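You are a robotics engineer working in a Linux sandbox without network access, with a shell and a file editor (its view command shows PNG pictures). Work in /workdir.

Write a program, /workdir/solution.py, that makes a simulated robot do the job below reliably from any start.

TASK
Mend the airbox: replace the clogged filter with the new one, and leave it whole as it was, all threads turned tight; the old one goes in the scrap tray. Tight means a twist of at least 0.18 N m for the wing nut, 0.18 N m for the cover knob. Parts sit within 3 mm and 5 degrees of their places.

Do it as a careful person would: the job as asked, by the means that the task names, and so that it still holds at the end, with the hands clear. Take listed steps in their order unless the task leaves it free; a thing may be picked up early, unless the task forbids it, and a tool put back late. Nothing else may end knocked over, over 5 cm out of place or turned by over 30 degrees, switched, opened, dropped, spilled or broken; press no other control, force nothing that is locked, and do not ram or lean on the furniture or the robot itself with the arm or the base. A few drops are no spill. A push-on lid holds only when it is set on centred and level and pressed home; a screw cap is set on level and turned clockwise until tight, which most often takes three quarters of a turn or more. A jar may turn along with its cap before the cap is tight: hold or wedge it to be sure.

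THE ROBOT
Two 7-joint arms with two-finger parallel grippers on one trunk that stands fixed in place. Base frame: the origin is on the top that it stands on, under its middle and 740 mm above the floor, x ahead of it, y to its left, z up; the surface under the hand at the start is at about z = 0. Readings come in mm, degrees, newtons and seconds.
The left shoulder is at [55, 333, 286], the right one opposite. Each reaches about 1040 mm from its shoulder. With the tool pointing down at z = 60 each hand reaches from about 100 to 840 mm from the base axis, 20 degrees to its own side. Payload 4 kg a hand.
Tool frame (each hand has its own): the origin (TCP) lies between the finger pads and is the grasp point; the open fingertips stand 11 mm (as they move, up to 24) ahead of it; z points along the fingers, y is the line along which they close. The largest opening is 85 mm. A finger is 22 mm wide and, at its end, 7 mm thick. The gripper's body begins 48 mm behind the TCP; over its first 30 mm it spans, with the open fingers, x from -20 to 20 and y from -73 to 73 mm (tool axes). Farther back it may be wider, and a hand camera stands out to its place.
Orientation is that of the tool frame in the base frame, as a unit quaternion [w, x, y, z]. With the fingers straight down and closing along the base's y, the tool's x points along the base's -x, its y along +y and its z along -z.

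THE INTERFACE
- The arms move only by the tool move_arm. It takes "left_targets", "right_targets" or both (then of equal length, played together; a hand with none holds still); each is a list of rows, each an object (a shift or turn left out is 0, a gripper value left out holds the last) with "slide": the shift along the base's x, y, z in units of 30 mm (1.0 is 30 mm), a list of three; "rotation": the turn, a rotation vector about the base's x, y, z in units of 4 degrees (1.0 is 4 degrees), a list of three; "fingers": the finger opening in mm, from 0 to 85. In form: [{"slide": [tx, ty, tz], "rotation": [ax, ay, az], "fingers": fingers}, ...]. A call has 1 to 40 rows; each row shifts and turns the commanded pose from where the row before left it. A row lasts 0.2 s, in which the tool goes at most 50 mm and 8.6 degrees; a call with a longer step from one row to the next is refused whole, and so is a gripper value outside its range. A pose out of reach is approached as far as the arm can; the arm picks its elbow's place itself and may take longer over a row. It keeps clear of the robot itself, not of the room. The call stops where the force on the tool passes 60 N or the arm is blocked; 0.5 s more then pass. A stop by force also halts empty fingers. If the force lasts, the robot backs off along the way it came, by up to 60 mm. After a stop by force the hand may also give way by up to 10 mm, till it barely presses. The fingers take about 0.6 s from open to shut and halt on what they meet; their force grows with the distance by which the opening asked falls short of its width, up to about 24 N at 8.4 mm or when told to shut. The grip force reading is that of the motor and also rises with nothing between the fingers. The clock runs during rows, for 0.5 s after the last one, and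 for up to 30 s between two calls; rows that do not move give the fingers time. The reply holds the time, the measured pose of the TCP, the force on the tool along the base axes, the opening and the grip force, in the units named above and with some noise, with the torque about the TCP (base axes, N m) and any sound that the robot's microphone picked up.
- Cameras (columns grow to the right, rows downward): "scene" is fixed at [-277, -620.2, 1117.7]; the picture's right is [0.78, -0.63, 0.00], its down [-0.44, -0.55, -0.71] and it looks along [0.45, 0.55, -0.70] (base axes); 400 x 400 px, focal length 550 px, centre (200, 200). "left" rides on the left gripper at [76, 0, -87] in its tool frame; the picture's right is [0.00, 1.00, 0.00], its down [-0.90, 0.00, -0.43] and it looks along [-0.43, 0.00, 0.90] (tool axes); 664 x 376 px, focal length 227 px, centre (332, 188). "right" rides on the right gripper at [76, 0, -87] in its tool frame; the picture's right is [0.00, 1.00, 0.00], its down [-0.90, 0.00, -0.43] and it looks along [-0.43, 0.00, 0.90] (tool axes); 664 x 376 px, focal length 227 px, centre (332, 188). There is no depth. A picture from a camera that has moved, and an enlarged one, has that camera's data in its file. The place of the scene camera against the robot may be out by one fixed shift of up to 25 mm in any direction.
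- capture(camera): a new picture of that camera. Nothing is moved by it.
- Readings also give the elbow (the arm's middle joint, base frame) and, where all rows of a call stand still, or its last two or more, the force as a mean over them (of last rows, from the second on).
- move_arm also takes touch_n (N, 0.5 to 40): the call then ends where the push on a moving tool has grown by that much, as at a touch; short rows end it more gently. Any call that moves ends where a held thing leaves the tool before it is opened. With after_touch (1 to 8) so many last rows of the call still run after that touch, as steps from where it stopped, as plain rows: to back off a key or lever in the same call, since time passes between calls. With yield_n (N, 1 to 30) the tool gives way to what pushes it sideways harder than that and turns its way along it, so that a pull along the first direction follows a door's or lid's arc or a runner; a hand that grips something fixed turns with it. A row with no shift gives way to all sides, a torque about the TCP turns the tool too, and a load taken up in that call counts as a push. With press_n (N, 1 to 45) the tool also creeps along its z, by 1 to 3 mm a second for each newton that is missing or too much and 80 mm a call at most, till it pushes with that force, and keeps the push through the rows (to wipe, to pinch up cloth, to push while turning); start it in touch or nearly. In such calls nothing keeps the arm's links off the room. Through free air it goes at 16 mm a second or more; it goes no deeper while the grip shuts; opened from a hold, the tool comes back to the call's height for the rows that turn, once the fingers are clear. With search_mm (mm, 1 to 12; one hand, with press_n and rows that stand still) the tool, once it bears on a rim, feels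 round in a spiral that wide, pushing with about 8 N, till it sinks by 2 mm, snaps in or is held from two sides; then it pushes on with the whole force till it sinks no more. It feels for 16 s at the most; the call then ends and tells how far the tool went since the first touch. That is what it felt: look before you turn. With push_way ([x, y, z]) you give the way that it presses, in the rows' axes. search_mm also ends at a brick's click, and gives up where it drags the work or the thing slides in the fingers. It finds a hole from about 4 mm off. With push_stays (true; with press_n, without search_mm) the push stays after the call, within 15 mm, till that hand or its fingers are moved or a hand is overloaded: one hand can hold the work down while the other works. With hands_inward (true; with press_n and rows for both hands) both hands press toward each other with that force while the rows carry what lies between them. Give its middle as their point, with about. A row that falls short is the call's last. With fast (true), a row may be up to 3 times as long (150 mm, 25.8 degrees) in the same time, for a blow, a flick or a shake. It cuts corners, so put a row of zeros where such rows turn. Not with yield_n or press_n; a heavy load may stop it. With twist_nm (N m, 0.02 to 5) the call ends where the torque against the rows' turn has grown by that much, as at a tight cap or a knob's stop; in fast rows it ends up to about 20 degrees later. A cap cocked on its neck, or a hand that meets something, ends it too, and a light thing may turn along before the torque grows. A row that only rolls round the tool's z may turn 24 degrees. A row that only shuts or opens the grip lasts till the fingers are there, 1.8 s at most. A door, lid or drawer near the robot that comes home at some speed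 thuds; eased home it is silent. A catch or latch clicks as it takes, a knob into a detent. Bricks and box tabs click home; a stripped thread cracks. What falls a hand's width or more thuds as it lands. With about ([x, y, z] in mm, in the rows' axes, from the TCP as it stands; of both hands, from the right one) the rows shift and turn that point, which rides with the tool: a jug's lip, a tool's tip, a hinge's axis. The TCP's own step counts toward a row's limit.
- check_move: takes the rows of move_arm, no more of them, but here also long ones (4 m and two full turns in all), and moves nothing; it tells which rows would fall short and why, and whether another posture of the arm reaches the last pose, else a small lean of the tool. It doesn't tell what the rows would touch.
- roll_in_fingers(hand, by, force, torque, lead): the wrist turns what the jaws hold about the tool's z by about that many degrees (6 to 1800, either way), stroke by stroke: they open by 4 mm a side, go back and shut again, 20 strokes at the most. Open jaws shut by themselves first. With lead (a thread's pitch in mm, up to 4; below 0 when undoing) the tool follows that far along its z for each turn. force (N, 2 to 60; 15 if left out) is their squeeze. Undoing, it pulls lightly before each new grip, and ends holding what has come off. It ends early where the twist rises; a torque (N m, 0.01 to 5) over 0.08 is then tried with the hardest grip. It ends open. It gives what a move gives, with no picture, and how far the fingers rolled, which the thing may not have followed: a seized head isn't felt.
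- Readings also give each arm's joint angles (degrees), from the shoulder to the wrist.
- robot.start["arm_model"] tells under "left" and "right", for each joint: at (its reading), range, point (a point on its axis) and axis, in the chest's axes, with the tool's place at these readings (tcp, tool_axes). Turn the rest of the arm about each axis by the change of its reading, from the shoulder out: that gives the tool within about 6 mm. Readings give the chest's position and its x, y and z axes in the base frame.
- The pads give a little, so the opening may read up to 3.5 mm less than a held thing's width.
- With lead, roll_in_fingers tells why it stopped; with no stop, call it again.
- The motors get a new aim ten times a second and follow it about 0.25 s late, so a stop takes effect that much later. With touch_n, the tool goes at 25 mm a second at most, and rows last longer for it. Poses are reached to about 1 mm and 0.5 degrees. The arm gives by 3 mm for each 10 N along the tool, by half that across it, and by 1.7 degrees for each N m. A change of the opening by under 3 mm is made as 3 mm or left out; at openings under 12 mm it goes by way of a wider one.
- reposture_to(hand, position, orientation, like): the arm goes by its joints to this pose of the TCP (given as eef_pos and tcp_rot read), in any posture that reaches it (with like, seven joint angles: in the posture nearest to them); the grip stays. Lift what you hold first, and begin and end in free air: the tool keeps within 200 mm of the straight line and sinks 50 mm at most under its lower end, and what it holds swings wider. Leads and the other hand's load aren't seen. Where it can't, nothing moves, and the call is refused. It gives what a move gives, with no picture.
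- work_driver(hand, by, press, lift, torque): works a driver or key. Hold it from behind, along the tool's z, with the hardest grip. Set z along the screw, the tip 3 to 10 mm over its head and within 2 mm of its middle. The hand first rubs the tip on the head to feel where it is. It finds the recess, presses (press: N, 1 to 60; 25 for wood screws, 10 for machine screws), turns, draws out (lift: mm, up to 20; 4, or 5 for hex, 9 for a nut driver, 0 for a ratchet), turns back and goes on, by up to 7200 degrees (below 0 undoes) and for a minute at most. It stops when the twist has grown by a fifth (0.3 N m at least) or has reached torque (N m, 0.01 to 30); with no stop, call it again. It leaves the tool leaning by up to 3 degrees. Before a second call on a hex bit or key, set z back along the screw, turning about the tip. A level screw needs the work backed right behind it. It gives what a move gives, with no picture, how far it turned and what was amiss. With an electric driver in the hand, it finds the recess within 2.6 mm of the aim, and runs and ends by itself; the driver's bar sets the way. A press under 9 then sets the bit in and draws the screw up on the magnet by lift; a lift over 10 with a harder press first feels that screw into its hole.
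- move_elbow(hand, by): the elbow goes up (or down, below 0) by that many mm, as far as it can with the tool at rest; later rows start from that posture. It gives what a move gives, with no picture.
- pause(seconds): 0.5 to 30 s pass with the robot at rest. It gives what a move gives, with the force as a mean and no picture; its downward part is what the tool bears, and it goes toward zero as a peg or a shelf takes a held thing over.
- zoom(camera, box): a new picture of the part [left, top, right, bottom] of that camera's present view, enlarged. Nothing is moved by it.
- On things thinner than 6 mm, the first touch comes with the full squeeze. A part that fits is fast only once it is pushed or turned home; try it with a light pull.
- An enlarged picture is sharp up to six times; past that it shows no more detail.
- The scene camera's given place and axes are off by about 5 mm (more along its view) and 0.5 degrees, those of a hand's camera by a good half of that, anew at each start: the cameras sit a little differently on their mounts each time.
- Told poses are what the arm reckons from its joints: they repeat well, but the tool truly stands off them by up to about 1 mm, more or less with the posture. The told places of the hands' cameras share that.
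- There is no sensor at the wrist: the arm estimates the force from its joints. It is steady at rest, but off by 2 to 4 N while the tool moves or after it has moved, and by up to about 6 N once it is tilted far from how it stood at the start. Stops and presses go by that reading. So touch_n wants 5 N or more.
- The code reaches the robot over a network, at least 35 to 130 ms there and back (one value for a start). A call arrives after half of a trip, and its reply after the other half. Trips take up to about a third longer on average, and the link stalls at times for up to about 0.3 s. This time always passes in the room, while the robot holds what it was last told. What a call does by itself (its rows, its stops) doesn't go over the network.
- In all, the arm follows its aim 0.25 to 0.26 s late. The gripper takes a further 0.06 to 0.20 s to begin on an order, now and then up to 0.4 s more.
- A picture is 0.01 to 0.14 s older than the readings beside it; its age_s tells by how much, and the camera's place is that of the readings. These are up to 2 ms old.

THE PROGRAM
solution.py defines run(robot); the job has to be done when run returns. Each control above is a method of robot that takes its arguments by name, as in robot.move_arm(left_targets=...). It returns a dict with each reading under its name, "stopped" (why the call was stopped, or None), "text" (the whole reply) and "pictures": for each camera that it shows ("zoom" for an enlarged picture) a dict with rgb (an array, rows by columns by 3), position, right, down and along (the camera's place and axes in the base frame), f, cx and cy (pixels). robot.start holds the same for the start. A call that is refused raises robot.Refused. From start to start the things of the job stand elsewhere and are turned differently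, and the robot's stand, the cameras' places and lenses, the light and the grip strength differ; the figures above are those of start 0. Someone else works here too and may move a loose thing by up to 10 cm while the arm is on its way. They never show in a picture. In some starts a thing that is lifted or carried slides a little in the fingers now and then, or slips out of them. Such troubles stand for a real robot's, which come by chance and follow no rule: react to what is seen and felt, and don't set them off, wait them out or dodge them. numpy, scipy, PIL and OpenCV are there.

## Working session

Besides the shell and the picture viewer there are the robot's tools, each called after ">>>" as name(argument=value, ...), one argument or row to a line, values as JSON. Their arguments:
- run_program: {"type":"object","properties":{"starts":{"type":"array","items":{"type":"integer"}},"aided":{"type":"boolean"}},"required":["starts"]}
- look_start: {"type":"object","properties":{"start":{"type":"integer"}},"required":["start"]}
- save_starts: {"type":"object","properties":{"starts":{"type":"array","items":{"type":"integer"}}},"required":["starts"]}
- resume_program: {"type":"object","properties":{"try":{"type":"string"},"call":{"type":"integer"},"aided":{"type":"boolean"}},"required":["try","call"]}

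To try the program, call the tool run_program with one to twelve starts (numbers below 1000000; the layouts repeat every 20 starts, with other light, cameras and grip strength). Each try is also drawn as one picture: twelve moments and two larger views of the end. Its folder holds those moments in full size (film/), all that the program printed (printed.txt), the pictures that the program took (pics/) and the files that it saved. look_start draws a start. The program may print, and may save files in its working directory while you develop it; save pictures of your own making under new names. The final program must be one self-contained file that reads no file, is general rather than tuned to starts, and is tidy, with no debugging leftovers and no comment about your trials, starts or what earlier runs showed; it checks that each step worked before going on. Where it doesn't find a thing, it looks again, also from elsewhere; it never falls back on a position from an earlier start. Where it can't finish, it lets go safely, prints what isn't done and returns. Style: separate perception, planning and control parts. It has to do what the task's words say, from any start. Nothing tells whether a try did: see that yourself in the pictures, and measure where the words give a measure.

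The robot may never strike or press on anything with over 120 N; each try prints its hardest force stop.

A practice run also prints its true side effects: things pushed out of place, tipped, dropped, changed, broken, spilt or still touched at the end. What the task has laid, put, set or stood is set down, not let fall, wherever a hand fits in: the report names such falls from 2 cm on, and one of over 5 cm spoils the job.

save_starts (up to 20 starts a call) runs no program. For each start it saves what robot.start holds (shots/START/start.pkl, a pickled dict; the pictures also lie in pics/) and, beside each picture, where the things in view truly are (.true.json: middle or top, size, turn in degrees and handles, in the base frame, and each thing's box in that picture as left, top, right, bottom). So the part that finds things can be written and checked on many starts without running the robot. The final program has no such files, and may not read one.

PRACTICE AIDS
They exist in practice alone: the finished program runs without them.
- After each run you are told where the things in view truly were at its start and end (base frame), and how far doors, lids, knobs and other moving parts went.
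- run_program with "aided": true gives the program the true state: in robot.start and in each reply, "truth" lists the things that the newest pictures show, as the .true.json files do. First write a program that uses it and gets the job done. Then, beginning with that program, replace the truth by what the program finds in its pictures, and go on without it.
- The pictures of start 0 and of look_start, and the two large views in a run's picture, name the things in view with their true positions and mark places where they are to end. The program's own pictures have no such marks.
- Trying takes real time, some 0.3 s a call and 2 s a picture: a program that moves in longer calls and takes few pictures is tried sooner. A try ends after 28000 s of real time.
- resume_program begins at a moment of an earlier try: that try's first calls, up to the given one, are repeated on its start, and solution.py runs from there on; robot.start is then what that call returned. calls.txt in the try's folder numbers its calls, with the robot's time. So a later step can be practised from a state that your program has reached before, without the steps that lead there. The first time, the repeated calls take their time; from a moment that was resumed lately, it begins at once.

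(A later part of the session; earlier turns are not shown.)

```bash
cd /workdir; cat src/i_job.py
```

```text
# ======================================================================================
# Skills: perception, planning and control working together
# ======================================================================================

class Skill:
    """What every skill works with; the worker is the hand that does all work on the airbox."""

    def __init__(self, sight, planner, mover):
        self.sight, self.planner, self.mover = sight, planner, mover
        self.scene, self.hands, self.worker = planner.scene, planner.hands, planner.worker


class Finding(Skill):
    """Goes and looks for things."""

    surveys = 0

    def survey(self):
        """Map the table from high up, from other places each time; find airbox, new filter and tray."""
        scene, views = self.scene, []
        shift = 45 * heading(140 * self.surveys) * (self.surveys > 0)
        self.surveys += 1
        for side, tool in STATIONS:
            hand = self.hands[side]
            self.mover.fly(hand, tool.moved(shift))
            views.append(hand.look())
            for part, z in ((scene.cover, scene.cover.seat), (scene.new, 0)):
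                part.pose = part.pose or self.sight.spot(hand, views[-1], part, z)
            if hand is not self.worker:
                self.mover.rest(hand)
        scene.chart(views, [hand.reach.shoulder for hand in self.hands.values()])

    def measure(self, hand):
        """Look at the airbox from all sides, to learn the stud's place and that of this hand's camera."""
        scene, views = self.scene, []
        hand.mount, yaw = Pose(), hand.reach.easy_yaw(tool_pose(scene.stud, 0))
        for turned, z in ((150, 290), (110, 195), (20, 195), (-70, 195), (-130, 290), (-150, 195)):
            self.mover.travel(hand, tool_pose(level(scene.stud, z), yaw + turned), 85)
            views.append(hand.look(level(scene.stud, 115), 60))
        found = calibrate(views, scene.cover, scene.knob)
        if found is None:
            scene.cover.pose = scene.stud = None
            self.survey()
            raise Mishap("the cover and its knob were not seen clearly")
        hand.mount, scene.cover.pose, scene.knob.pose = found
        scene.stud = level(scene.knob.pose.p, STUD_TOP)
        for part in (scene.nut, scene.retainer, scene.old):
            part.pose = scene.over_stud(part.seat)

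    def inspect(self, part):
        """Go and look at the part from close above; tells whether it is where it was thought to be."""
        stud, hand = self.scene.stud, self.worker
        if self.scene.on_stud(part.pose):
            above = max(STUD_TOP, part.seat + part.shape.height) + 32
            yaw = tool_yaw(hand.aim) if apart(hand.aim.p, stud) < 20 else self.planner.work_yaw()
            self.mover.travel(hand, tool_pose(level(stud, above), yaw), part.opening)
            return self.sight.on_stud(part) or self.sight.snagged(part)
        part.pose = part.righted
        hand, tool = self.planner.outlook(part)
        self.mover.travel(hand, tool.moved(UP * (HOVER - LOOK_RISE)), part.opening)
        self.sight.note_strays(hand)
        hand, tool = self.planner.outlook(part)
        self.mover.travel(hand, tool, part.opening)
        return self.sight.resting(hand, part)

    def sightings(self, part, near):
        """Go from lookout to lookout; yields the clear sights of a lost part at once, the doubtful ones last."""
        doubtful = []
        for hand, tool in self.planner.lookouts(near):
            self.mover.travel(hand, tool, 85)
            merit, pose = self.sight.scan(hand, part, near)
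            if merit > FAIR_MERIT:
                yield pose
            elif merit > LEAST_MERIT:
                doubtful.append((merit, pose))
        for _, pose in sorted(doubtful, key=lambda fit: -fit[0]):
            yield pose

    def search(self, part, near):
        """Search for a lost part, beginning near this place; tells whether a close look has found it."""
        for pose in self.sightings(part, near):
            part.pose, part.lost = pose, False
            self.scene.table.mark_strays(part.middle, part.shape.bound + 45, False)
            try:
                if self.inspect(part):
                    return True
            except Mishap as mishap:
                print(f"looking for the {part.name}: {mishap}")
                part.lost = True
                for hand in self.hands.values():
                    hand.withdraw()
        return False

    def locate(self, part):
        """Go and look at the part where it was last; if it is not there, search for it."""
        scene, last = self.scene, part.pose
        if part.lost and apart(last.p, scene.stud) < 30:
            part.pose = scene.over_stud(part.seat)
        is_there = (not part.lost or scene.on_stud(part.pose)) and self.inspect(part)
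        if not is_there and not self.search(part, self.planner.search_place(last.p, part.searches)):
            part.pose, part.searches = last, part.searches + 1
            raise Mishap("it is nowhere to be seen")
        part.searches = 0


class Handling(Skill):
    """Picks loose parts up and sets them down."""

    def __init__(self, finding):
        super().__init__(finding.sight, finding.planner, finding.mover)
        self.finding = finding

    def take(self, part):
        """Get a loose part, just seen, into the worker's final grip."""
        self.mover.grasp(self.worker, part, self.make_handy(part))
        self.worker.rise(12, step=4)

    def make_handy(self, part):
        """Stand a loose part, just seen, elsewhere till the worker's final grip can be had; gives that grip."""
        remedies = iter(2 * [self.clear_hindrance, self.shove, self.drag])      # each gets two turns at most
        for _ in range(10):
            cost, tool, hand = self.planner.grip(part)
            if self.planner.final_grip(part)[0] < BLOCKED:
                return tool
            if cost < BLOCKED or not any(remedy(part) for remedy in remedies):
                self.carry_aside(hand, part, tool)
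            self.finding.locate(part)
        raise Mishap("it could not be got hold of from above")

    def carry_aside(self, hand, part, tool, clear_of=None):
        """Take a loose part with this grip and stand it on a free spot."""
        if tool is None:
            raise Mishap("it is out of reach")
        self.mover.grasp(hand, part, tool)
        hand.rise(12, step=4)
        self.sight.in_hand(hand)
        self.park(hand, clear_of)

    def clear_hindrance(self, part):
        """Set aside a loose part that keeps the fingers from this one; tells whether there was any."""
        other = self.planner.hindrance(part)
        if other is None:
            return False
        self.finding.locate(other)
        cost, tool, hand = self.planner.grip(other)
        if cost < BLOCKED:
            self.carry_aside(hand, other, tool, part.middle)
        return cost < BLOCKED

    def shove(self, part):
        """Push a hemmed-in part into the open with the shut fingers; tells whether there was room to."""
        cost, tool, hand = self.planner.slide(part, Terrain.shoves)
        if cost >= BLOCKED:
            return False
        shift = SLIDE * unit(level(part.middle - tool.p, 0))
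        self.mover.travel(hand, tool.moved(UP * 30), 0)
        if hand.feel_down(tool.p[2]):
            raise Mishap("the fingers met something on their way down")
        part.lost = True
        hand.move(tool.moved(shift), step=4, touch_n=10)
        part.pose, part.lost = part.pose.moved(level(hand.pose.p - tool.p, 0) - shift / 8), False
        hand.move(hand.aim.moved(-shift / 15))
        hand.rise(LOOK_RISE, step=15)
        return True

    def drag(self, part):
        """Draw a part out from under something with the fingertips; tells whether there was room to."""
        cost, tool, hand = self.planner.slide(part, Terrain.drags)
        if cost >= BLOCKED:
            return False
        shift = -SLIDE * unit(level(tool.axis, 0))
        self.mover.travel(hand, tool, 0)
        if not hand.shift(INREACH * tool.axis, touch_n=hand.TOUCH):
            hand.feel_down(hand.aim.p[2] + part.foot - part.top - 6)
        hand.shift(shift - UP * 1.5, touch_n=15)
        part.pose = part.pose.moved(shift)
        hand.shift(-INREACH * tool.axis, step=5, touch_n=15)
        return True

    def park(self, hand, clear_of=None):
        """Set the held part down on a free spot, if need be well away from some place."""
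        table, shape = self.scene.table, hand.load.shape
        for _ in range(4):
            tool = self.planner.parking(hand, clear_of)
            self.mover.travel(hand, tool.moved(UP * 60))
            self.sight.note_strays(hand)
            if not table.strays[table.around((tool @ hand.hold)(shape.middle), shape.radius + 22)].any():
                break
        self.set_down(hand, 0)

    def put_in_tray(self):
        hand, part = self.worker, self.worker.load
        _, tool = self.planner.tray_setting(part, stance(part.shape, hand.hold, hand.span))
        if tool is None:
            raise Mishap("the arm cannot bring it to the tray")
        self.mover.travel(hand, tool.moved(UP * 70))
        hand.move(hand.aim.moved(self.sight.tray_shift(hand)))
        self.set_down(hand, TRAY_FLOOR)

    def set_down(self, hand, z):
        """Lower the held part till it bears on a surface at this height, and let go of it."""
        shape = hand.load.shape
        hand.rise(min(0, z + 30 - shape.lowest(hand.aim @ hand.hold)), step=22)
        for _ in range(3):
            pose = self.sight.in_hand(hand)
            place = level(pose(shape.middle), shape.lowest(pose) + 5)
            most = np.clip(185 - hand.aim.tilt, 30, MOST_LEAN)
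            tool = upright(place, tool_yaw(hand.aim)) @ stance(shape, hand.hold, hand.span, most)
            if hand.aim.angle_to(tool) > 2.5:
                hand.move(tool, step=10)
            if not hand.feel_down(hand.aim.p[2] - shape.lowest(hand.aim @ hand.hold) + z - 12):
                raise Mishap("it met no surface to stand on")
            leeway = 12 if tool.tilt < 140 else 5.5 if tool.tilt < 160 else 2.5
            if -max(leeway, 6) < shape.lowest(hand.pose @ hand.hold) - z < leeway:
                hand.release()
                hand.rise(LOOK_RISE, step=15)
                return
            hand.rise(8)
        self.scene.table.mark_strays(place, shape.radius, True)
        raise Mishap("something lies where it was to stand")


class Fitting(Skill):
    """Takes parts off the stud and puts them on it."""

    ENOUGH_TWIST, AIMED_TWIST = 0.28, 0.5       # N m; the task asks for 0.18

    def take(self, part):
        """Get a part, just seen on the stud, off it; ends holding it."""
        if part.pitch:
            self.unscrew(part)
        else:
            tool = self.planner.final_grip(part)[1] if part is self.scene.old else None
            self.mover.grasp(self.worker, part, tool or grip_on(part, part.pose, self.planner.work_yaw()))
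        self.lift_off()

    def lift_off(self):
        hand = self.worker
        hand.rise(np.clip(STUD_TOP - (hand.aim @ hand.hold).p[2], 0, 14), step=3)
        hand.rise(STUD_TOP + 10 - (hand.aim @ hand.hold).p[2], step=12)

    def slip_on(self, part):
        """Lower the held part over the stud to its seat or thread, feeling round if it catches."""
        scene, hand, end = self.scene, self.worker, part.thread or part.seat
        self.sight.in_hand(hand)
        spin = part.pose.spin + self.planner.work_yaw() - tool_yaw(hand.aim) if part.pitch or part is scene.new else 0
        self.mover.travel(hand, scene.over_stud(STUD_TOP + 10, spin) @ hand.hold.inverse())
        rounds = [np.zeros(3)] * 3 + [r * heading(a) for r in (0.8, 1.6) for a in (0, 180, 60, 240, 120, 300)]
        pose = self.sight.in_hand(hand)
        for offset in rounds:
            tool = scene.over_stud(pose.p[2], spin).moved(offset) @ hand.hold.inverse()
            hand.move(tool)
            hand.move(tool.moved(-UP * 1.5))
            hand.feel_down(hand.aim.p[2] - (pose.p[2] - end) - 2)
            pose = self.sight.in_hand(hand)
            if pose.p[2] < end + 1.3:
                return
            hand.rise(5)
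            pose = pose.moved(UP * 5)
        raise Mishap("it does not go over the stud")

    def regrip(self, part, wanted_yaw):
        """With open fingers round the part on the stud: roll to its flats and shut them."""
        hand, easy = self.worker, self.planner.work_yaw() - 90
        yaw = wanted_yaw + wrap(part.pose.spin - wanted_yaw, part.shape.period)
        tool = grip_on(part, self.scene.over_stud(part.pose.p[2]), yaw)
        joint = hand.reading("joint angles")[6]
        change = (yaw - easy) - (joint + wrap(tool_yaw(hand.aim) - easy - joint))
        if abs(change) > 1:
            hand.roll(change)
        if hand.aim.p[2] > tool.p[2] + 5:
            self.mover.grasp(hand, part, tool)
        else:
            hand.move(tool)
            hand.close(part)

    def is_caught(self):
        """Pull lightly: whether the thread holds the part."""
        hand = self.worker
        before = hand.pose.p[2]
        hand.rise(3)
        caught = hand.pose.p[2] - before < 1.5
        hand.rise(-3)
        return caught

    def is_free(self, part):
        """Whether the held part is clear of its thread."""
        return part.pose.p[2] > part.thread - 2.5 and not self.is_caught()

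    def check(self, part):
        if not self.sight.on_stud(part):
            raise Mishap("it is no longer on the stud")

    def unscrew(self, part):
        """Turn the part off its thread, half a turn at a time; ends holding it."""
        hand, yaw = self.worker, self.planner.work_yaw() - 180
        self.regrip(part, yaw)
        if self.is_free(part):
            return
        for _ in range(24):
            hand.roll(180, part.pitch)
            if self.is_free(part):
                return
            hand.release()
            self.check(part)
            self.regrip(part, yaw)
        raise Mishap("it does not come off its thread")

    def start_thread(self, part):
        """Turn the held part, resting on its thread, till the thread has taken it."""
        hand, stud = self.worker, self.scene.stud
        for _ in range(3):
            hand.rise(-1)
            hand.follow(hand.helix(stud, -180, part.pitch, 8), twist_nm=self.AIMED_TWIST)
            hand.rise(1)
            if self.is_caught():
                hand.release()
                self.check(part)
                return
            hand.follow(hand.helix(stud, wrap(self.planner.work_yaw() - tool_yaw(hand.aim) - 90) + 90, 0, 8))
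            hand.feel_down(hand.aim.p[2] - 4)
        raise Mishap("its thread does not take")

    def wind_tight(self, part):
        """Turn on for half a turn at most, the last of it step by step; gives the twist that it then held."""
        hand = self.worker
        start, shut = tool_yaw(hand.aim), hand.width
        hand.follow(hand.helix(hand.aim.p, -165, part.pitch, 3), twist_nm=0.3)
        twists = [0.0]
        while len(twists) < 12 and wrap(start - tool_yaw(hand.aim) - 90) < 95:
            hand.follow(hand.helix(hand.aim.p, -4, part.pitch, 4), linger=2)
            twists.append(hand.twist)
            if np.mean(twists[-2:]) > self.AIMED_TWIST or hand.width > shut + 0.7:
                break
        hand.release()
        return twists[-1] - hand.twist

    def tighten(self, part):
        """Run the part down its thread, and turn it till it has twice held enough twist."""
        hand, held = self.worker, []
        for _ in range(30):
            self.regrip(part, self.planner.work_yaw())
            if part.pose.p[2] - part.seat > part.pitch:
                hand.roll(-180, part.pitch, twist_nm=self.AIMED_TWIST)
                hand.release()
            else:
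                held.append(self.wind_tight(part))
            self.check(part)
            if len(held) > 1 and min(held[-2:]) >= self.ENOUGH_TWIST and part.pose.p[2] < part.seat + 1.5:
                print(f"The {part.name} holds {held[-1]:.2f} N m.")
                return
        raise Mishap("it does not get tight")


# ======================================================================================
# The job
# ======================================================================================

class Job:
    """The steps in their order; each begins by looking where its part is, so it can be tried again."""

    TRIES = 10

    def __init__(self, robot):
        readings = dict(robot.start)
        self.hands = {side: Hand(robot, side, readings) for side in ("right", "left")}
        self.worker, self.scene = self.hands["right"], Scene()
        self.sight = Sight(self.scene, self.worker)
        self.planner = Planner(self.scene, self.hands, self.worker)
        self.mover = Mover(self.planner)
        self.finding = Finding(self.sight, self.planner, self.mover)
        self.fitting = Fitting(self.sight, self.planner, self.mover)
        self.handling = Handling(self.finding)

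    def steps(self):
        scene = self.scene
        stack = [scene.knob, scene.cover, scene.nut, scene.retainer]
        return [("look over the table", self.finding.survey),
                *((f"measure the airbox with the {side} camera", self.finding.measure, self.hands[side])
                  for side in ("left", "right")),
                ("have the new filter at hand", self.lay_ready, scene.new),
                *((f"take off the {part.name}", self.take_off, part) for part in stack),
                ("put the clogged filter in the scrap tray", self.scrap, scene.old),
                *((f"put on the {part.name}", self.put_on, part) for part in [scene.new] + stack[::-1]),
                ("see that the clogged filter is still in the tray", self.scrap, scene.old)]

    def run(self):
        steps = self.steps()
        while steps and self.persist(*steps[0]):
            steps.pop(0)
        self.let_go()
        print("Not done: " + "; ".join(step[0] for step in steps) if steps else "The airbox is mended.")

    def persist(self, title, action, *subjects):
        """Try a step till it has worked, avoiding the grips that came to nothing; tells whether it has."""
        planner = self.planner
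        planner.shunned = []
        for attempt in range(self.TRIES):
            planner.chosen = None
            try:
                action(*subjects)
                return True
            except Exception as mishap:     # a refused call or a fit that breaks down is a mishap, too
                print(f"{title}: {mishap}")
                planner.shunned += [planner.chosen] if planner.chosen else []
                self.let_go(rest=attempt % 2 == 1)
        return False

    def let_go(self, rest=True):
        """Set down whatever is held, and get the hands clear."""
        for hand in self.hands.values():
            for action in [self.unload, Hand.withdraw] + [self.mover.rest] * rest:
                try:
                    action(hand)
                except Exception as mishap:
                    print(f"clearing the {hand.side} hand: {mishap}")

    def unload(self, hand):
        if hand.load and self.scene.on_stud(hand.pose @ hand.hold):
            if hand.load.pitch and self.fitting.is_caught():
                hand.release()
            else:
                self.fitting.lift_off()
        if hand.load:
            self.handling.park(hand)

    def pick_up(self, part):
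        if self.scene.on_stud(part.pose):
            self.fitting.take(part)
        else:
            self.handling.take(part)

    def lay_ready(self, part):
        self.finding.locate(part)
        self.handling.make_handy(part)

    def take_off(self, part):
        self.finding.locate(part)
        if not self.scene.is_aside(part):
            self.pick_up(part)
            self.handling.park(self.worker)
            if not self.sight.resting(self.worker, part):
                raise Mishap("it does not stand where it was put")

    def scrap(self, part):
        scene = self.scene
        if scene.tray.pose is None:
            self.finding.survey()
        self.finding.locate(part)
        if part.fell or not scene.in_tray(part):
            self.pick_up(part)
            self.handling.put_in_tray()
            if not (self.sight.resting(self.worker, part) and scene.in_tray(part)):
                raise Mishap("it is not in the tray")

    def put_on(self, part):
        hand = self.worker
        self.finding.locate(part)
        if part.fell or not self.scene.is_fitted(part):
            self.pick_up(part)
            self.fitting.slip_on(part)
            if part.pitch:
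                self.fitting.start_thread(part)
            else:
                hand.release()
                self.finding.locate(part)
        if part.pitch:
            self.fitting.tighten(part)
        elif not self.scene.is_fitted(part):
            raise Mishap("it is not seated")
        hand.rise(max(0, STUD_TOP + 45 - hand.aim.p[2]), step=15)


def run(robot):
    Job(robot).run()
```

```bash
cd /workdir; cat dev/t37.py; cat src/zz_resume.txt; cat src/z_dev.py; ls -d */ | head -20; ls runs 2>/dev/null | tail -5
```

```text
from t13 import *
import os,re
start=pickle.load(open(sorted(glob.glob('/workdir/shots/*/start.pkl'))[0],'rb'))
class Rob: pass
def setup(run):
    r=Rob(); r.start=start; job=Job(r); sc=job.scene
    L=open(run+'/log.txt').read()
    t=TableMap(survey_views(run)); t.heights=np.load(run+'/heights.npy'); sc.table=t
    m=re.findall(r'^CAL .*',L,re.M)[-1]; c=eval(m[4:],{'array':np.array,'np':np})
    sc.stud=level(c[3],STUD_TOP); sc.knob.pose=upright(c[3]); sc.cover.pose=upright(c[2])
    for p in (sc.nut,sc.retainer,sc.old): p.pose=sc.over_stud(p.seat)
    if not os.environ.get('NOOV'): t.add_overhangs(sc.stud)
    ms=re.findall(r'spot new filter met (?:\[[^]]*\]|\S+) \[([^]]*)\]',L)
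    sc.new.pose=upright(level(np.array(ms[-1].split(),float),0))
    rot=abs(sc.stud[0]-283)<5
    sc.tray.pose=upright(np.array([99,-141,0.]),45) if rot else upright(level(sc.stud+[120,-380,0],0),90)
    for h in job.hands.values(): h.aim=REST[h.side]
    return job
def runs():
    out={}
    for run in sorted(glob.glob('/workdir/runs/03[0-3]_*')):
        if os.path.exists(run+'/heights.npy') and 'CAL (' in open(run+'/log.txt').read(): out.setdefault(int(run.split('start')[1])%20,[]).append(run)
    return out
def carry(job,part,hand,tool):
    hand.load,hand.hold,hand.span=part,tool.inverse()@part.pose,part.width
    hand.aim=tool.moved(UP*(12 if part.foot<10 else 144-part.foot)); hand.readings[hand.side+'_joint angles']=hand.reach.posture(hand.aim); hand.readings[hand.side+'_width']=part.width
    goal=job.planner.parking(hand); cost,z,aside=job.planner.route(job.planner.terrain(part),hand,goal)
    part.pose=goal@hand.hold; hand.load=None
    return '%s:%s(%.0f,%.0f) z%.0f c%.0f'%(part.name[:3] if part is not job.scene.knob else 'knob',hand.side[0],*part.pose.p[:2],z,cost)
if __name__=='__main__':
  for k,rs in sorted(runs().items()):
    for run in (rs if k in(6,17) else rs[-1:]):
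        job=setup(run); sc=job.scene; pl=job.planner
        c0=pl.final_grip(sc.new)[0]; out=[]
        if c0>=BLOCKED:
            c,tool,hand=pl.grip(sc.new); out.append(carry(job,sc.new,hand,tool))
        for p in (sc.knob,sc.cover,sc.nut,sc.retainer): out.append(carry(job,p,job.worker,grip_on(p,p.pose,pl.work_yaw())))
        print(k,'%.0f'%c0,' '.join(out),'then %.0f'%pl.final_grip(sc.new)[0])


# ---- practice only
def run(robot):
    job=Job(_Rob(robot)); sc=job.scene; st=pickle.loads(__import__('zlib').decompress(__import__('base64').b64decode(_STATE)))
    sc.table=TableMap([]); sc.table.heights=st['heights']; sc.stud=st['stud']; sc.tray.pose=Pose(*st['tray'])
    for k,(m,seat,lens,grey) in st['hands'].items():
        h=job.hands[k]; h.mount=Pose(*m); h.lens=(Pose(*seat),*lens); h.grey=grey
    h=job.worker; last=h.pose.p.copy(); print('at',last,h.width)
    sc.old.pose=sc.over_stud(36)
    for p,xy,a in ((sc.knob,(180,89),0),(sc.cover,(220,-50),0),(sc.nut,(220,307),110),(sc.new,(419,188),0)): p.pose=upright(level(xy,0),a)
    sc.table.cap(sc.table.around(np.array([491,378.]),50),0)
    sc.retainer.pose=upright(last); sc.retainer.lost=sc.retainer.fell=True
    steps=job.steps()[7:]
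    while steps and job.persist(*steps[0]): steps.pop(0)
    job.let_go(); print('left',[s[0] for s in steps])
_STATE=b'eJztnX2MHGUdx/eud6LkJFDMARKTDWm0IhZfKuEt3budhJ5cOM0RrMZKX7iWLZayvd4F24QXK1y5uInGTg2JAReMNpJUSDihQmAboeb+QEBMDJELlpA0Co2sSELEl7rP7TzZ5+Z2dp+ZeWZ+z/PM95N8JNC7dnfveT7+djoze3ffoR/lmtzhrq6cUdq24+bS1B63Mrhr+tby3jWbbrptctuaW6d3Tu3YMjm5Za9bGdg0ue2m23btmZqcvmnKPehW+he/0q2csWui+SUH3dHcva7Ts9U94I67q0d7Rp+97pKeGbfUX+mfmNpb3sa+q3f7Wnf2vuYXrKj0XO2OjY1de7rB4v+M5qbcrbPF6r4VjQdWcaAO2oZtz5V6fUCoizZi4/OlXicQUmsb+eGmnZ4z+3VToV4vEFJpI7b3ikO9diBMS5upDjft9Pyrw2gWhCZoMzKtYtrSKwb1eoIwKW2G9afu2e11qHtdswXqdQWham0mTKuY6BWEemsrea89+WJTmdeCfV3dol4xqNcXhKq0mbCtYi5+PXoFoZbaStV7DzhSbCr7erCvten9IId6nUEYV5uJ0irmiPd+EDMWhHppM+x9XbnhXMhelYutY+5oFoT6aDNzEVrFnCu2jrmjVxDqo83E6dVI0b7zGhjU6w3CONpK1FYx+ffivAYI9dJGeG/i9mrOwveE1OsNwjjaiMpesRnLJqjXG4RxtBGVvRqx7NxR6vUGYVxtQ+zNfMTj7egVhHqaNncPtVQJ70rcXs1b2ivqdQahKtNA7FQSzeL3DhV7FeU9odirskXHr8Tn+EoXqdcjzKay6zINgnqlullxe7VQbDVrxJJeyawFdAtSGWVdJkmnVqnuFnq1lEoxWqvQLJi0cdZlUsi2SlWz4h6/qhebzZqzoFWMOGsCzYJJqWJdqiZsq1Q0S3xPyHrVG+I1XOvY1SsVawLNgqpVuS5VEbVVKmYs3qyFCL1iX1/3emX6PRpUrgs0C6pS9bqMS5xWqeoWn7Gi9sp0VK8J9AqqMIl1GQdVrVIxZ9WHwx1z572yAfQK6mgS6zJqs1S2StWxrDDNWhvxeetGUmsCzYJx1aVXSbQqTrf4+aPiZ+R0eh1tAr2COprkugxD0q2K06yq0Kuge7nbBnoFdVSHXqXVqii9qgq9su3ee51Ar6COUvcqzVbFOZ5VR6/QK5iqDP9/y2KvojSL98q2+7EHkWavONT7A9Kpw7qUgapXUeesrEC9LjjU+wjq0ak01mY3KFuFZnWHulUi1PsK6tGqpNalKb1Cs4LRqVcM6v0F6VtFtS6pG4VmyaFLqzjU+wzStopD8f+j1I1Cs7qjW68Y1PsN0raKQ7EuqRuFZnVHp1ZxqPcdpO8VI+11Sd0nNEsOnVrFod57kLZVnLTXJXWf0Cs52LVJOnRKhHoPQvpeMdJel9SNitork+/FF5WKBp3yPx6ot2mS9Lqk7lOUXonXFQJ6qPcj1KdXaUDdqDC9EltVHV5635kszlu6QL0nYXZ6xdG9VXnhXg3iNYV5zFtaQL0vYbZ6xdC5V2Kr2P2wmHVfwwAt1HsTZqtXjLTaFOW4ldiqEc86eqUV1PsTZqtXnDTmKNlWcdr1Spy1cAxLD6j3KESv0njP1412vRpBr7SEep/C7DWLo0uvxPeErFNloVc43q4f1PsUolcUnfLjfz8I9IV6r8LsNUunVgHzoN6rkHoFpA9aBeJAvV8h9QqgAa0CUaHer5B6BdCAXoGoUO9XSL0C0gczFogD9X6F2ewWA60CUaDeqzCb3UKjWlSHWoLuUO9TmM1mgaWtQrPkod6nEN3KGu1ahWbJQ71HIbqVFTq1Cs2Sh3p/QjTLdmRahWbJQ70/IZplK2FahV7JQ70/IbplG2FbhWaFg3pvQjTLJqL2Cs2Sh3pvQjTLFmS6tKrYFM2KDvXehGiW6cg0qpPoVjio9yZsbx7d0pIws5SsmLfCQb034XLXolfakUSr0KxoUO9PuFygF0m1Cs2KBvX+hGiVjsj+XV/cXqFZ4aHepxC9Ckt9OLnPSU2zVfj7w2hQ79WsC+QRP3dQ/LxUVejQKzSrO9R7NquCcFSKzc8d5PJuqSTNXqFZ0aHeu1kTyFMttqwIit1S+ucNoVcmQL2HsyKQY77YdE7Q3y3xc55VQt0rNEsO6r1su6A79cY+XvApdktsVlIzFoO6V2iWHNR72lZBZ3qdpbJu8XaJs1ZaMxYDvTID6r1tmyCYQWepA75miTNWu2Yldeydk1SvurUK3QoH9R63RdCei52WeU/e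q07NEt8X+mcs1edkcZJoFnqlHuq9boNgOeuc5nWTa33Nkpmx0j6OxVHZq5InmqUe6v1usqBFvjH7jDgt/c0KmrGCjmOlPWMxVDSr5BPNUg/1vjdV0GSj03Tck/eKN0tmxup27D2NGYsRp1n+VqFZyUG9900TNPuz3dPfqzAzVtjjWGk2S7ZbQa1Cs5KDugEmmWUGve6UPYOaFTRjic3Sfcbq1C7+37q1Cs1KDuoOmGIWYT3p9Tqzz1Nslvi+MGjGUnHsPY0ZixGmL3Gb9cM2vwbkoG6BCWaNea8jrCn7naZis+LMWLxZYc8hTYM0msVaxUWzokHdA93NChWvFXNeR1ifDjhLm5XWjJX0tdBBJNkssVXtmgXkoW6CztoOO29gxOtCxWvGdq9P+4VmUcxYYq+SPL9BJIlmtWtV0JyFdslB3QVdtZnq8PJejXsdKgvNCjtjhTm/QYdzSJe8JkNqm9WpVXhvGA/qNuiqreS9XvEZKO81Z6PXo7ITb8ZSfQ5pEtdCB6GiWTKtQrPiQd0GHbUV1is2Yw16XVnrtYZyxqI8v8FPnGaFaRWaFQ/qPuiorfQ6rfOseK+oZiyZc0jTnLEYUZoVpVU4Bh8P6j7opo2wPvDzrPJOa8YacVozlnjsXWbGUnGdjg7HsThhesWM0yo0KzrUfdBRm5jz2sDPDeUz1sVOuBkrzPkNts9YKlolNgvIQ90GXbUJfm4on7GCjmMlOWOJzQpzHCut8xtE0mwVehUO6i7orC34Z6wBZ/mMNe60ZizxHFIVM5b4vlD3GYuDVukJdRN01xbE628GnOUzlvi+sN2MFfUc0qAZSzyOpeOMxUCr9IO6ByZoA51mLPHYe1Izltgr3e43E0QS8xVaFQ/qFpiiDbSbsYLOb9BtxqJ6X8hQ1Sy0Kj7UHTBJ05GdscRzSONeCx10HEvXa6GDiNsstEoN1A0wTdPh92XgzUryHFJbjmNxojYLrVIH9f43UZPhM5bM+Q26XadD+Z6QIfZKtllolVqo976pmkzQjBX2HNIk7zej2/kNnDDNQqfUQ73vTdZkup3fEPUcUlvuN9ONbs0CyUC9503XVGTOIY0zY6n4zEKde8UIahZIDur9boOmghkrPv5mgWSh3uu2aCIy10KndQ6pacexRHBMPT2o97lNmki7vysUz28IM2NFPb/BhHv6AT2g3uO2aRrU10IPdGmWjtfpADqo97eNmojsdTr82LvqGYs3y9Rj7yAdqPe2rZqIadfpYMbKHtT72mZNJOqMRXmdDsgO1Hvadk1EdsaKcn5D0OdCi70y7VpokB7U+zkLmkba1+mYfr8ZkB7UezkrmkaS10IHzVgm328GpAP1Ps6SphHnHFKZ63SiXgtdbdMszFjZgHoPZ02TMPE6nSrxPbL86PZ4TId6/2ZRk0h6xlJxLTRmrOxAvXezqkkMOPGu01ExY9VDzFjAXqj3bZY1BVWfp6Nixgo69i72Cs2yF+o9m3VNQOYc0rRnLJxDmk2o92vWNQXZGavdOe9Zv98MUAf1foXUK0COqOeQBvUqjfvNUH+eDlAP9V6FZjQr6PN0gq7TkWlW0jOWjuc3gHhQ71NoTrNk70PKe1Xx/tnOsJ+ngxkLMKj3KDSrWWGu0xGf1/424p5+ICzU+xOa1awwx7HaPbd23drnqPnMQsxY9kO9N6FZzZL9XOigXnH3tbHs4J5+oDPU+xKa1yyZzyzs1qugfvFj8xsdtTMWzm+wA+o9Cc1rlsy93sP2iiv2iv89YtzzGzBj2QP1foRmNqvTvd7j9Irrv1aa/b5xr4VGs8yHei9CM5vFZyzx2Ls4Y8XtFbfd+Vq8VyZ/LjSIBvU+hGY2y/85q/4ZS/VzDzpfC9fpZAvqPQjDqRPtZix+7D2p57/OJ/vzMGNlB+r9B8OrC+0+y57PWEm/Bv57wIe9TgeYCfXeg9HUhfmAGSvt18N/zgPuN2Mn1PsORlcH+IzlP7+B6jURm4W/K7QP6j0H46kD/hlrUIPXhT0Gfiwen/9lD9TrCsaXGv+MNaDBa8Llx7UwY9kB9XqCaqSGz1hc6tfD73zAcSyc32AW1OsIqpMSPmNxqV+Lds5jxjIe6jUE1UrFnHAuAfVrEKT4d4bolZlQryGoXir4OU/Uz7+Tc8KMxd8Psvtj4b7J+kO9dmByYk110Hf8Cr3SH/I1AxMX6ypAX69Yq/LolbaQrxeYmlhX7S17rUKv9IV6jUAasbbai/eCekK9LqAeJgHb69TPK47oFS3UP3+ot1hvy8V7QRqof+7QHLHW1L8mQB7qnzU0X6wt+dcERIf6ZwohtFt+nC/ue2fq5wEhzIZx/26C+vFDCLNn2BmL+vFCCKEo2gQhhBBCCCGEEEIIIYQQQgghhBBCCCGEEEIIIYQQQgghhBBC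CCGEEEIIIYQQQgghhBBCCCGEEEIIIYQQQgghhBBCCCGEEEIIIYQQQgghhBBCCCGEEEIIIYQQQgghhHE89L2+3CLulLu10rdnanrCLfWVzhjN3euWPnLAHXdXj/aMrmj8y1mV3u2Xu7P3Nf/bitLKsbGxa083WPyf0Vzj+2ed8w//YP1Hrz+8e+iN6d4vXT97y9Di731s81Dzt5+a3LI34Lf/ROObG1+azz32dfZNQ7n7tx7L5VqPrc13ja6YWfy+kReuumv7g9WThd83/1nj3+f9e4H/eq4j9QL7c2bcSn9py66JPe4d7upK/+SOm0tT7urgx/yN9x+/bO5E79COG8ePzlz6Xu3I3t9uqM+sOtbtMb95xcTJU6ffKZx/aOXh2ZcnCm/++9sn7zpvZ61+5gsv1o9M1I7eeei8Nxq/PjG55p7zH9tTuL3y0B09n99Z2PfqkZX/+sWe2p3rZna/1vj15mMOfnzVv038+Yn+65s/iNyJ2sQftz554mM3dH18D2x56rK3q07hnHd3f3HLn07VNvzqZ/1vP/NarbBww+2nG3/uund+2nfNty4vnL5ofeXF95zC8XtWHPhk6Yra2Y//ZfBU4+sueOrVSxvf5z2+9UM7Ny8+gOV/ZG/zgZ69+MtHp5oPtHzz4oq57v7e677TM+MeCHiC58w6A6se/qSz7qXznK8982GHfc+UW+nbuW17xx/awc9eveEL5f8Vrrzoc5uOPvFm7VOFZ59+fvDcoW4vylcPLbz838aTL33/mw99Zv9Y7Se3PHFi4znjhSvHn9x/4W1jherud3/+QePXn1554z/efn1z4XD+7EcmLhivHTl45VvPL2yu9b101voPJH5ofRu+vPmKixo/tIt//XjhkZOFvuceOrbw4+4/tE1z1xx/Iz9cu/+5Xz7c+/qp2vv/eeXRjz/4Wu2xv696hP3QfrN3371nfbdYu/Z362vnfjpXu+r4rr8+MHpJ7ZqXP3Q7+7rjDz/6z8b3Jf9Dq3/lTOcPF+acVX1vFZs/tOnpNf8HgIpF3Q=='


# ---- development harness
import pickle, time, traceback, os
_log=open('log.txt','w',buffering=1); _n=[0]; _S={'truth':{}}
np.set_printoptions(precision=2,suppress=True,linewidth=250)
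def _who():
    return '>'.join(f.name for f in traceback.extract_stack()[:-2] if f.name not in ('<module>','run','_run_code','_run_module_as_main','persist','follow','_w','send','_send'))
def _L(*a): print(*a,file=_log)
_send0=Hand.send
def _send(self,rows,**o):
    s=_send0(self,rows,**o); r=self.readings; _S['calls']=_S.get('calls',0)+1
    extra=[l for l in r['text'].split('\n') if not l.startswith(('left','right','chest','time_s'))]
    _L('#%d t%.0f'%(_S['calls'],r['time_s']),self.side[0],_who(),len(rows),self.pose.p,'yaw %.0f'%tool_yaw(self.pose),'w',self.width,'F',self.reading('contact_force'),'Mz',self.twist,'J',self.reading('joint angles').round(),'E',self.reading('elbow').round(),' | '.join(extra)[:170])
    return s
Hand.send=_send
class _Rob:
    def __init__(s,r): s.r=r; s.start=r.start; s.Refused=r.Refused
    def __getattr__(s,k):
        f=getattr(s.r,k)
        def g(**kw):
            rep=f(**kw)
            if k in('zoom','capture'):
                _S['calls']=_S.get('calls',0)+1; _S['pic']=rep['pictures']['zoom' if k=='zoom' else kw['camera']]; _S['truth']={t['name']:t for t in rep.get('truth',[])}
            if k=='reposture_to':
                _S['calls']=_S.get('calls',0)+1; h=kw['hand']; _L('#%d t%.0f'%(_S['calls'],rep['time_s']),h[0],_who(),rep[h+'_eef_pos'],'J',rep[h+'_joint angles'],'like',np.round(kw['like']),' | '.join(l for l in rep['text'].split('\n') if not l.startswith(('left','right','chest','time_s'))))
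            return rep
        return g
_look0=Hand.look
def _w(self,*a):
    v=_look0(self,*a); _n[0]+=1; v.id=_n[0]; v.raw=_S['pic']['rgb']; v.truth=_S['truth']
    d={k:x for k,x in _S['pic'].items() if k!='rgb'}; d.update(p=v.tool.p,R=v.tool.R,w=v.opening,grey=v.grey,mount=(self.mount.p,self.mount.R),truth=list(_S['truth'].values()),who=_who(),side=self.side)
    pickle.dump(d,open('v%03d.pkl'%v.id,'wb')); cv2.imwrite('v%03d.png'%v.id,np.ascontiguousarray(v.raw[...,::-1])); return v
Hand.look=_w
_TN={'cover':'airbox cover','retainer':'filter retainer'}
_ref0=refine
def refine(*a,**k):
    r=_ref0(*a,**k); _S.setdefault('met',[]).append(round(float(r[1]),2)); return r
def _wrapfit(f):
    def _w(view,part,*a,**k):
        _S['met']=[]; t0=time.time(); res=f(view,part,*a,**k); t=view.truth.get(_TN.get(part.name,part.name))
        m,pose=res if isinstance(res,tuple) else (None,res)
        _L('   v%03d'%view.id,f.__name__,_who(),part.name,'met',_S['met'] if m is None else round(m,2),*(['NONE'] if pose is None else [pose(part.shape.middle) if m else pose.p,'tilt %.1f spin %.0f col %.2f'%(pose.tilt,pose.spin,colour_share(view,part.colour,pose(part.shape.bulk)))]),*(['T',t.get('centre'),t.get('foot_top_z'),t.get('yaw'),t.get('tilt')] if t else []),'%.1fs'%(time.time()-t0))
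        pickle.dump(dict(part=part.name,pose=pose and (pose.p,pose.R)),open('r%03d.pkl'%view.id,'wb')); return res
    return _w
recognise,on_level,on_axis,fit_resting,fit_snagged,fit_roughly=map(_wrapfit,(recognise,on_level,on_axis,fit_resting,fit_snagged,fit_roughly))
_cal0=calibrate
def calibrate(*a):
    r=_cal0(*a); _L('CAL',r and (r[0].p,turn_vector(r[0].R),r[1].p,r[2].p,r[2].spin)); return r
_no0=TableMap.notice
def _notice(self,view,cells,known,load=()):
    _no0(self,view,cells,known,load); s=self.strays&cells
    pickle.dump(dict(cells=cells,known=known.astype(np.int16),load=load),open('n%03d.pkl'%view.id,'wb'))
    _L('   v%03d'%view.id,'NOTICE',_who(),s.sum(),self.places[s].mean(0) if s.any() else '')
TableMap.notice=_notice
_print=print
def print(*a,**k):
    _print(*a,**k)
    import sys; e=sys.exc_info()[1]
    if e is not None and 'file' not in k and type(e).__name__ not in('Mishap','Refused'): _print(''.join(traceback.format_exception(e)[-3:]))
    if 'file' not in k: _L('PRINT',*a)
def run(robot):
    job=Job(_Rob(robot))
    try: job.run()
    finally:
        if job.scene.table: np.save('heights.npy',job.scene.table.heights)
dev/
pics/
runs/
shots/
src/
start0/
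050_start297
050_start299
051_start277
052_start277
053_start277
```

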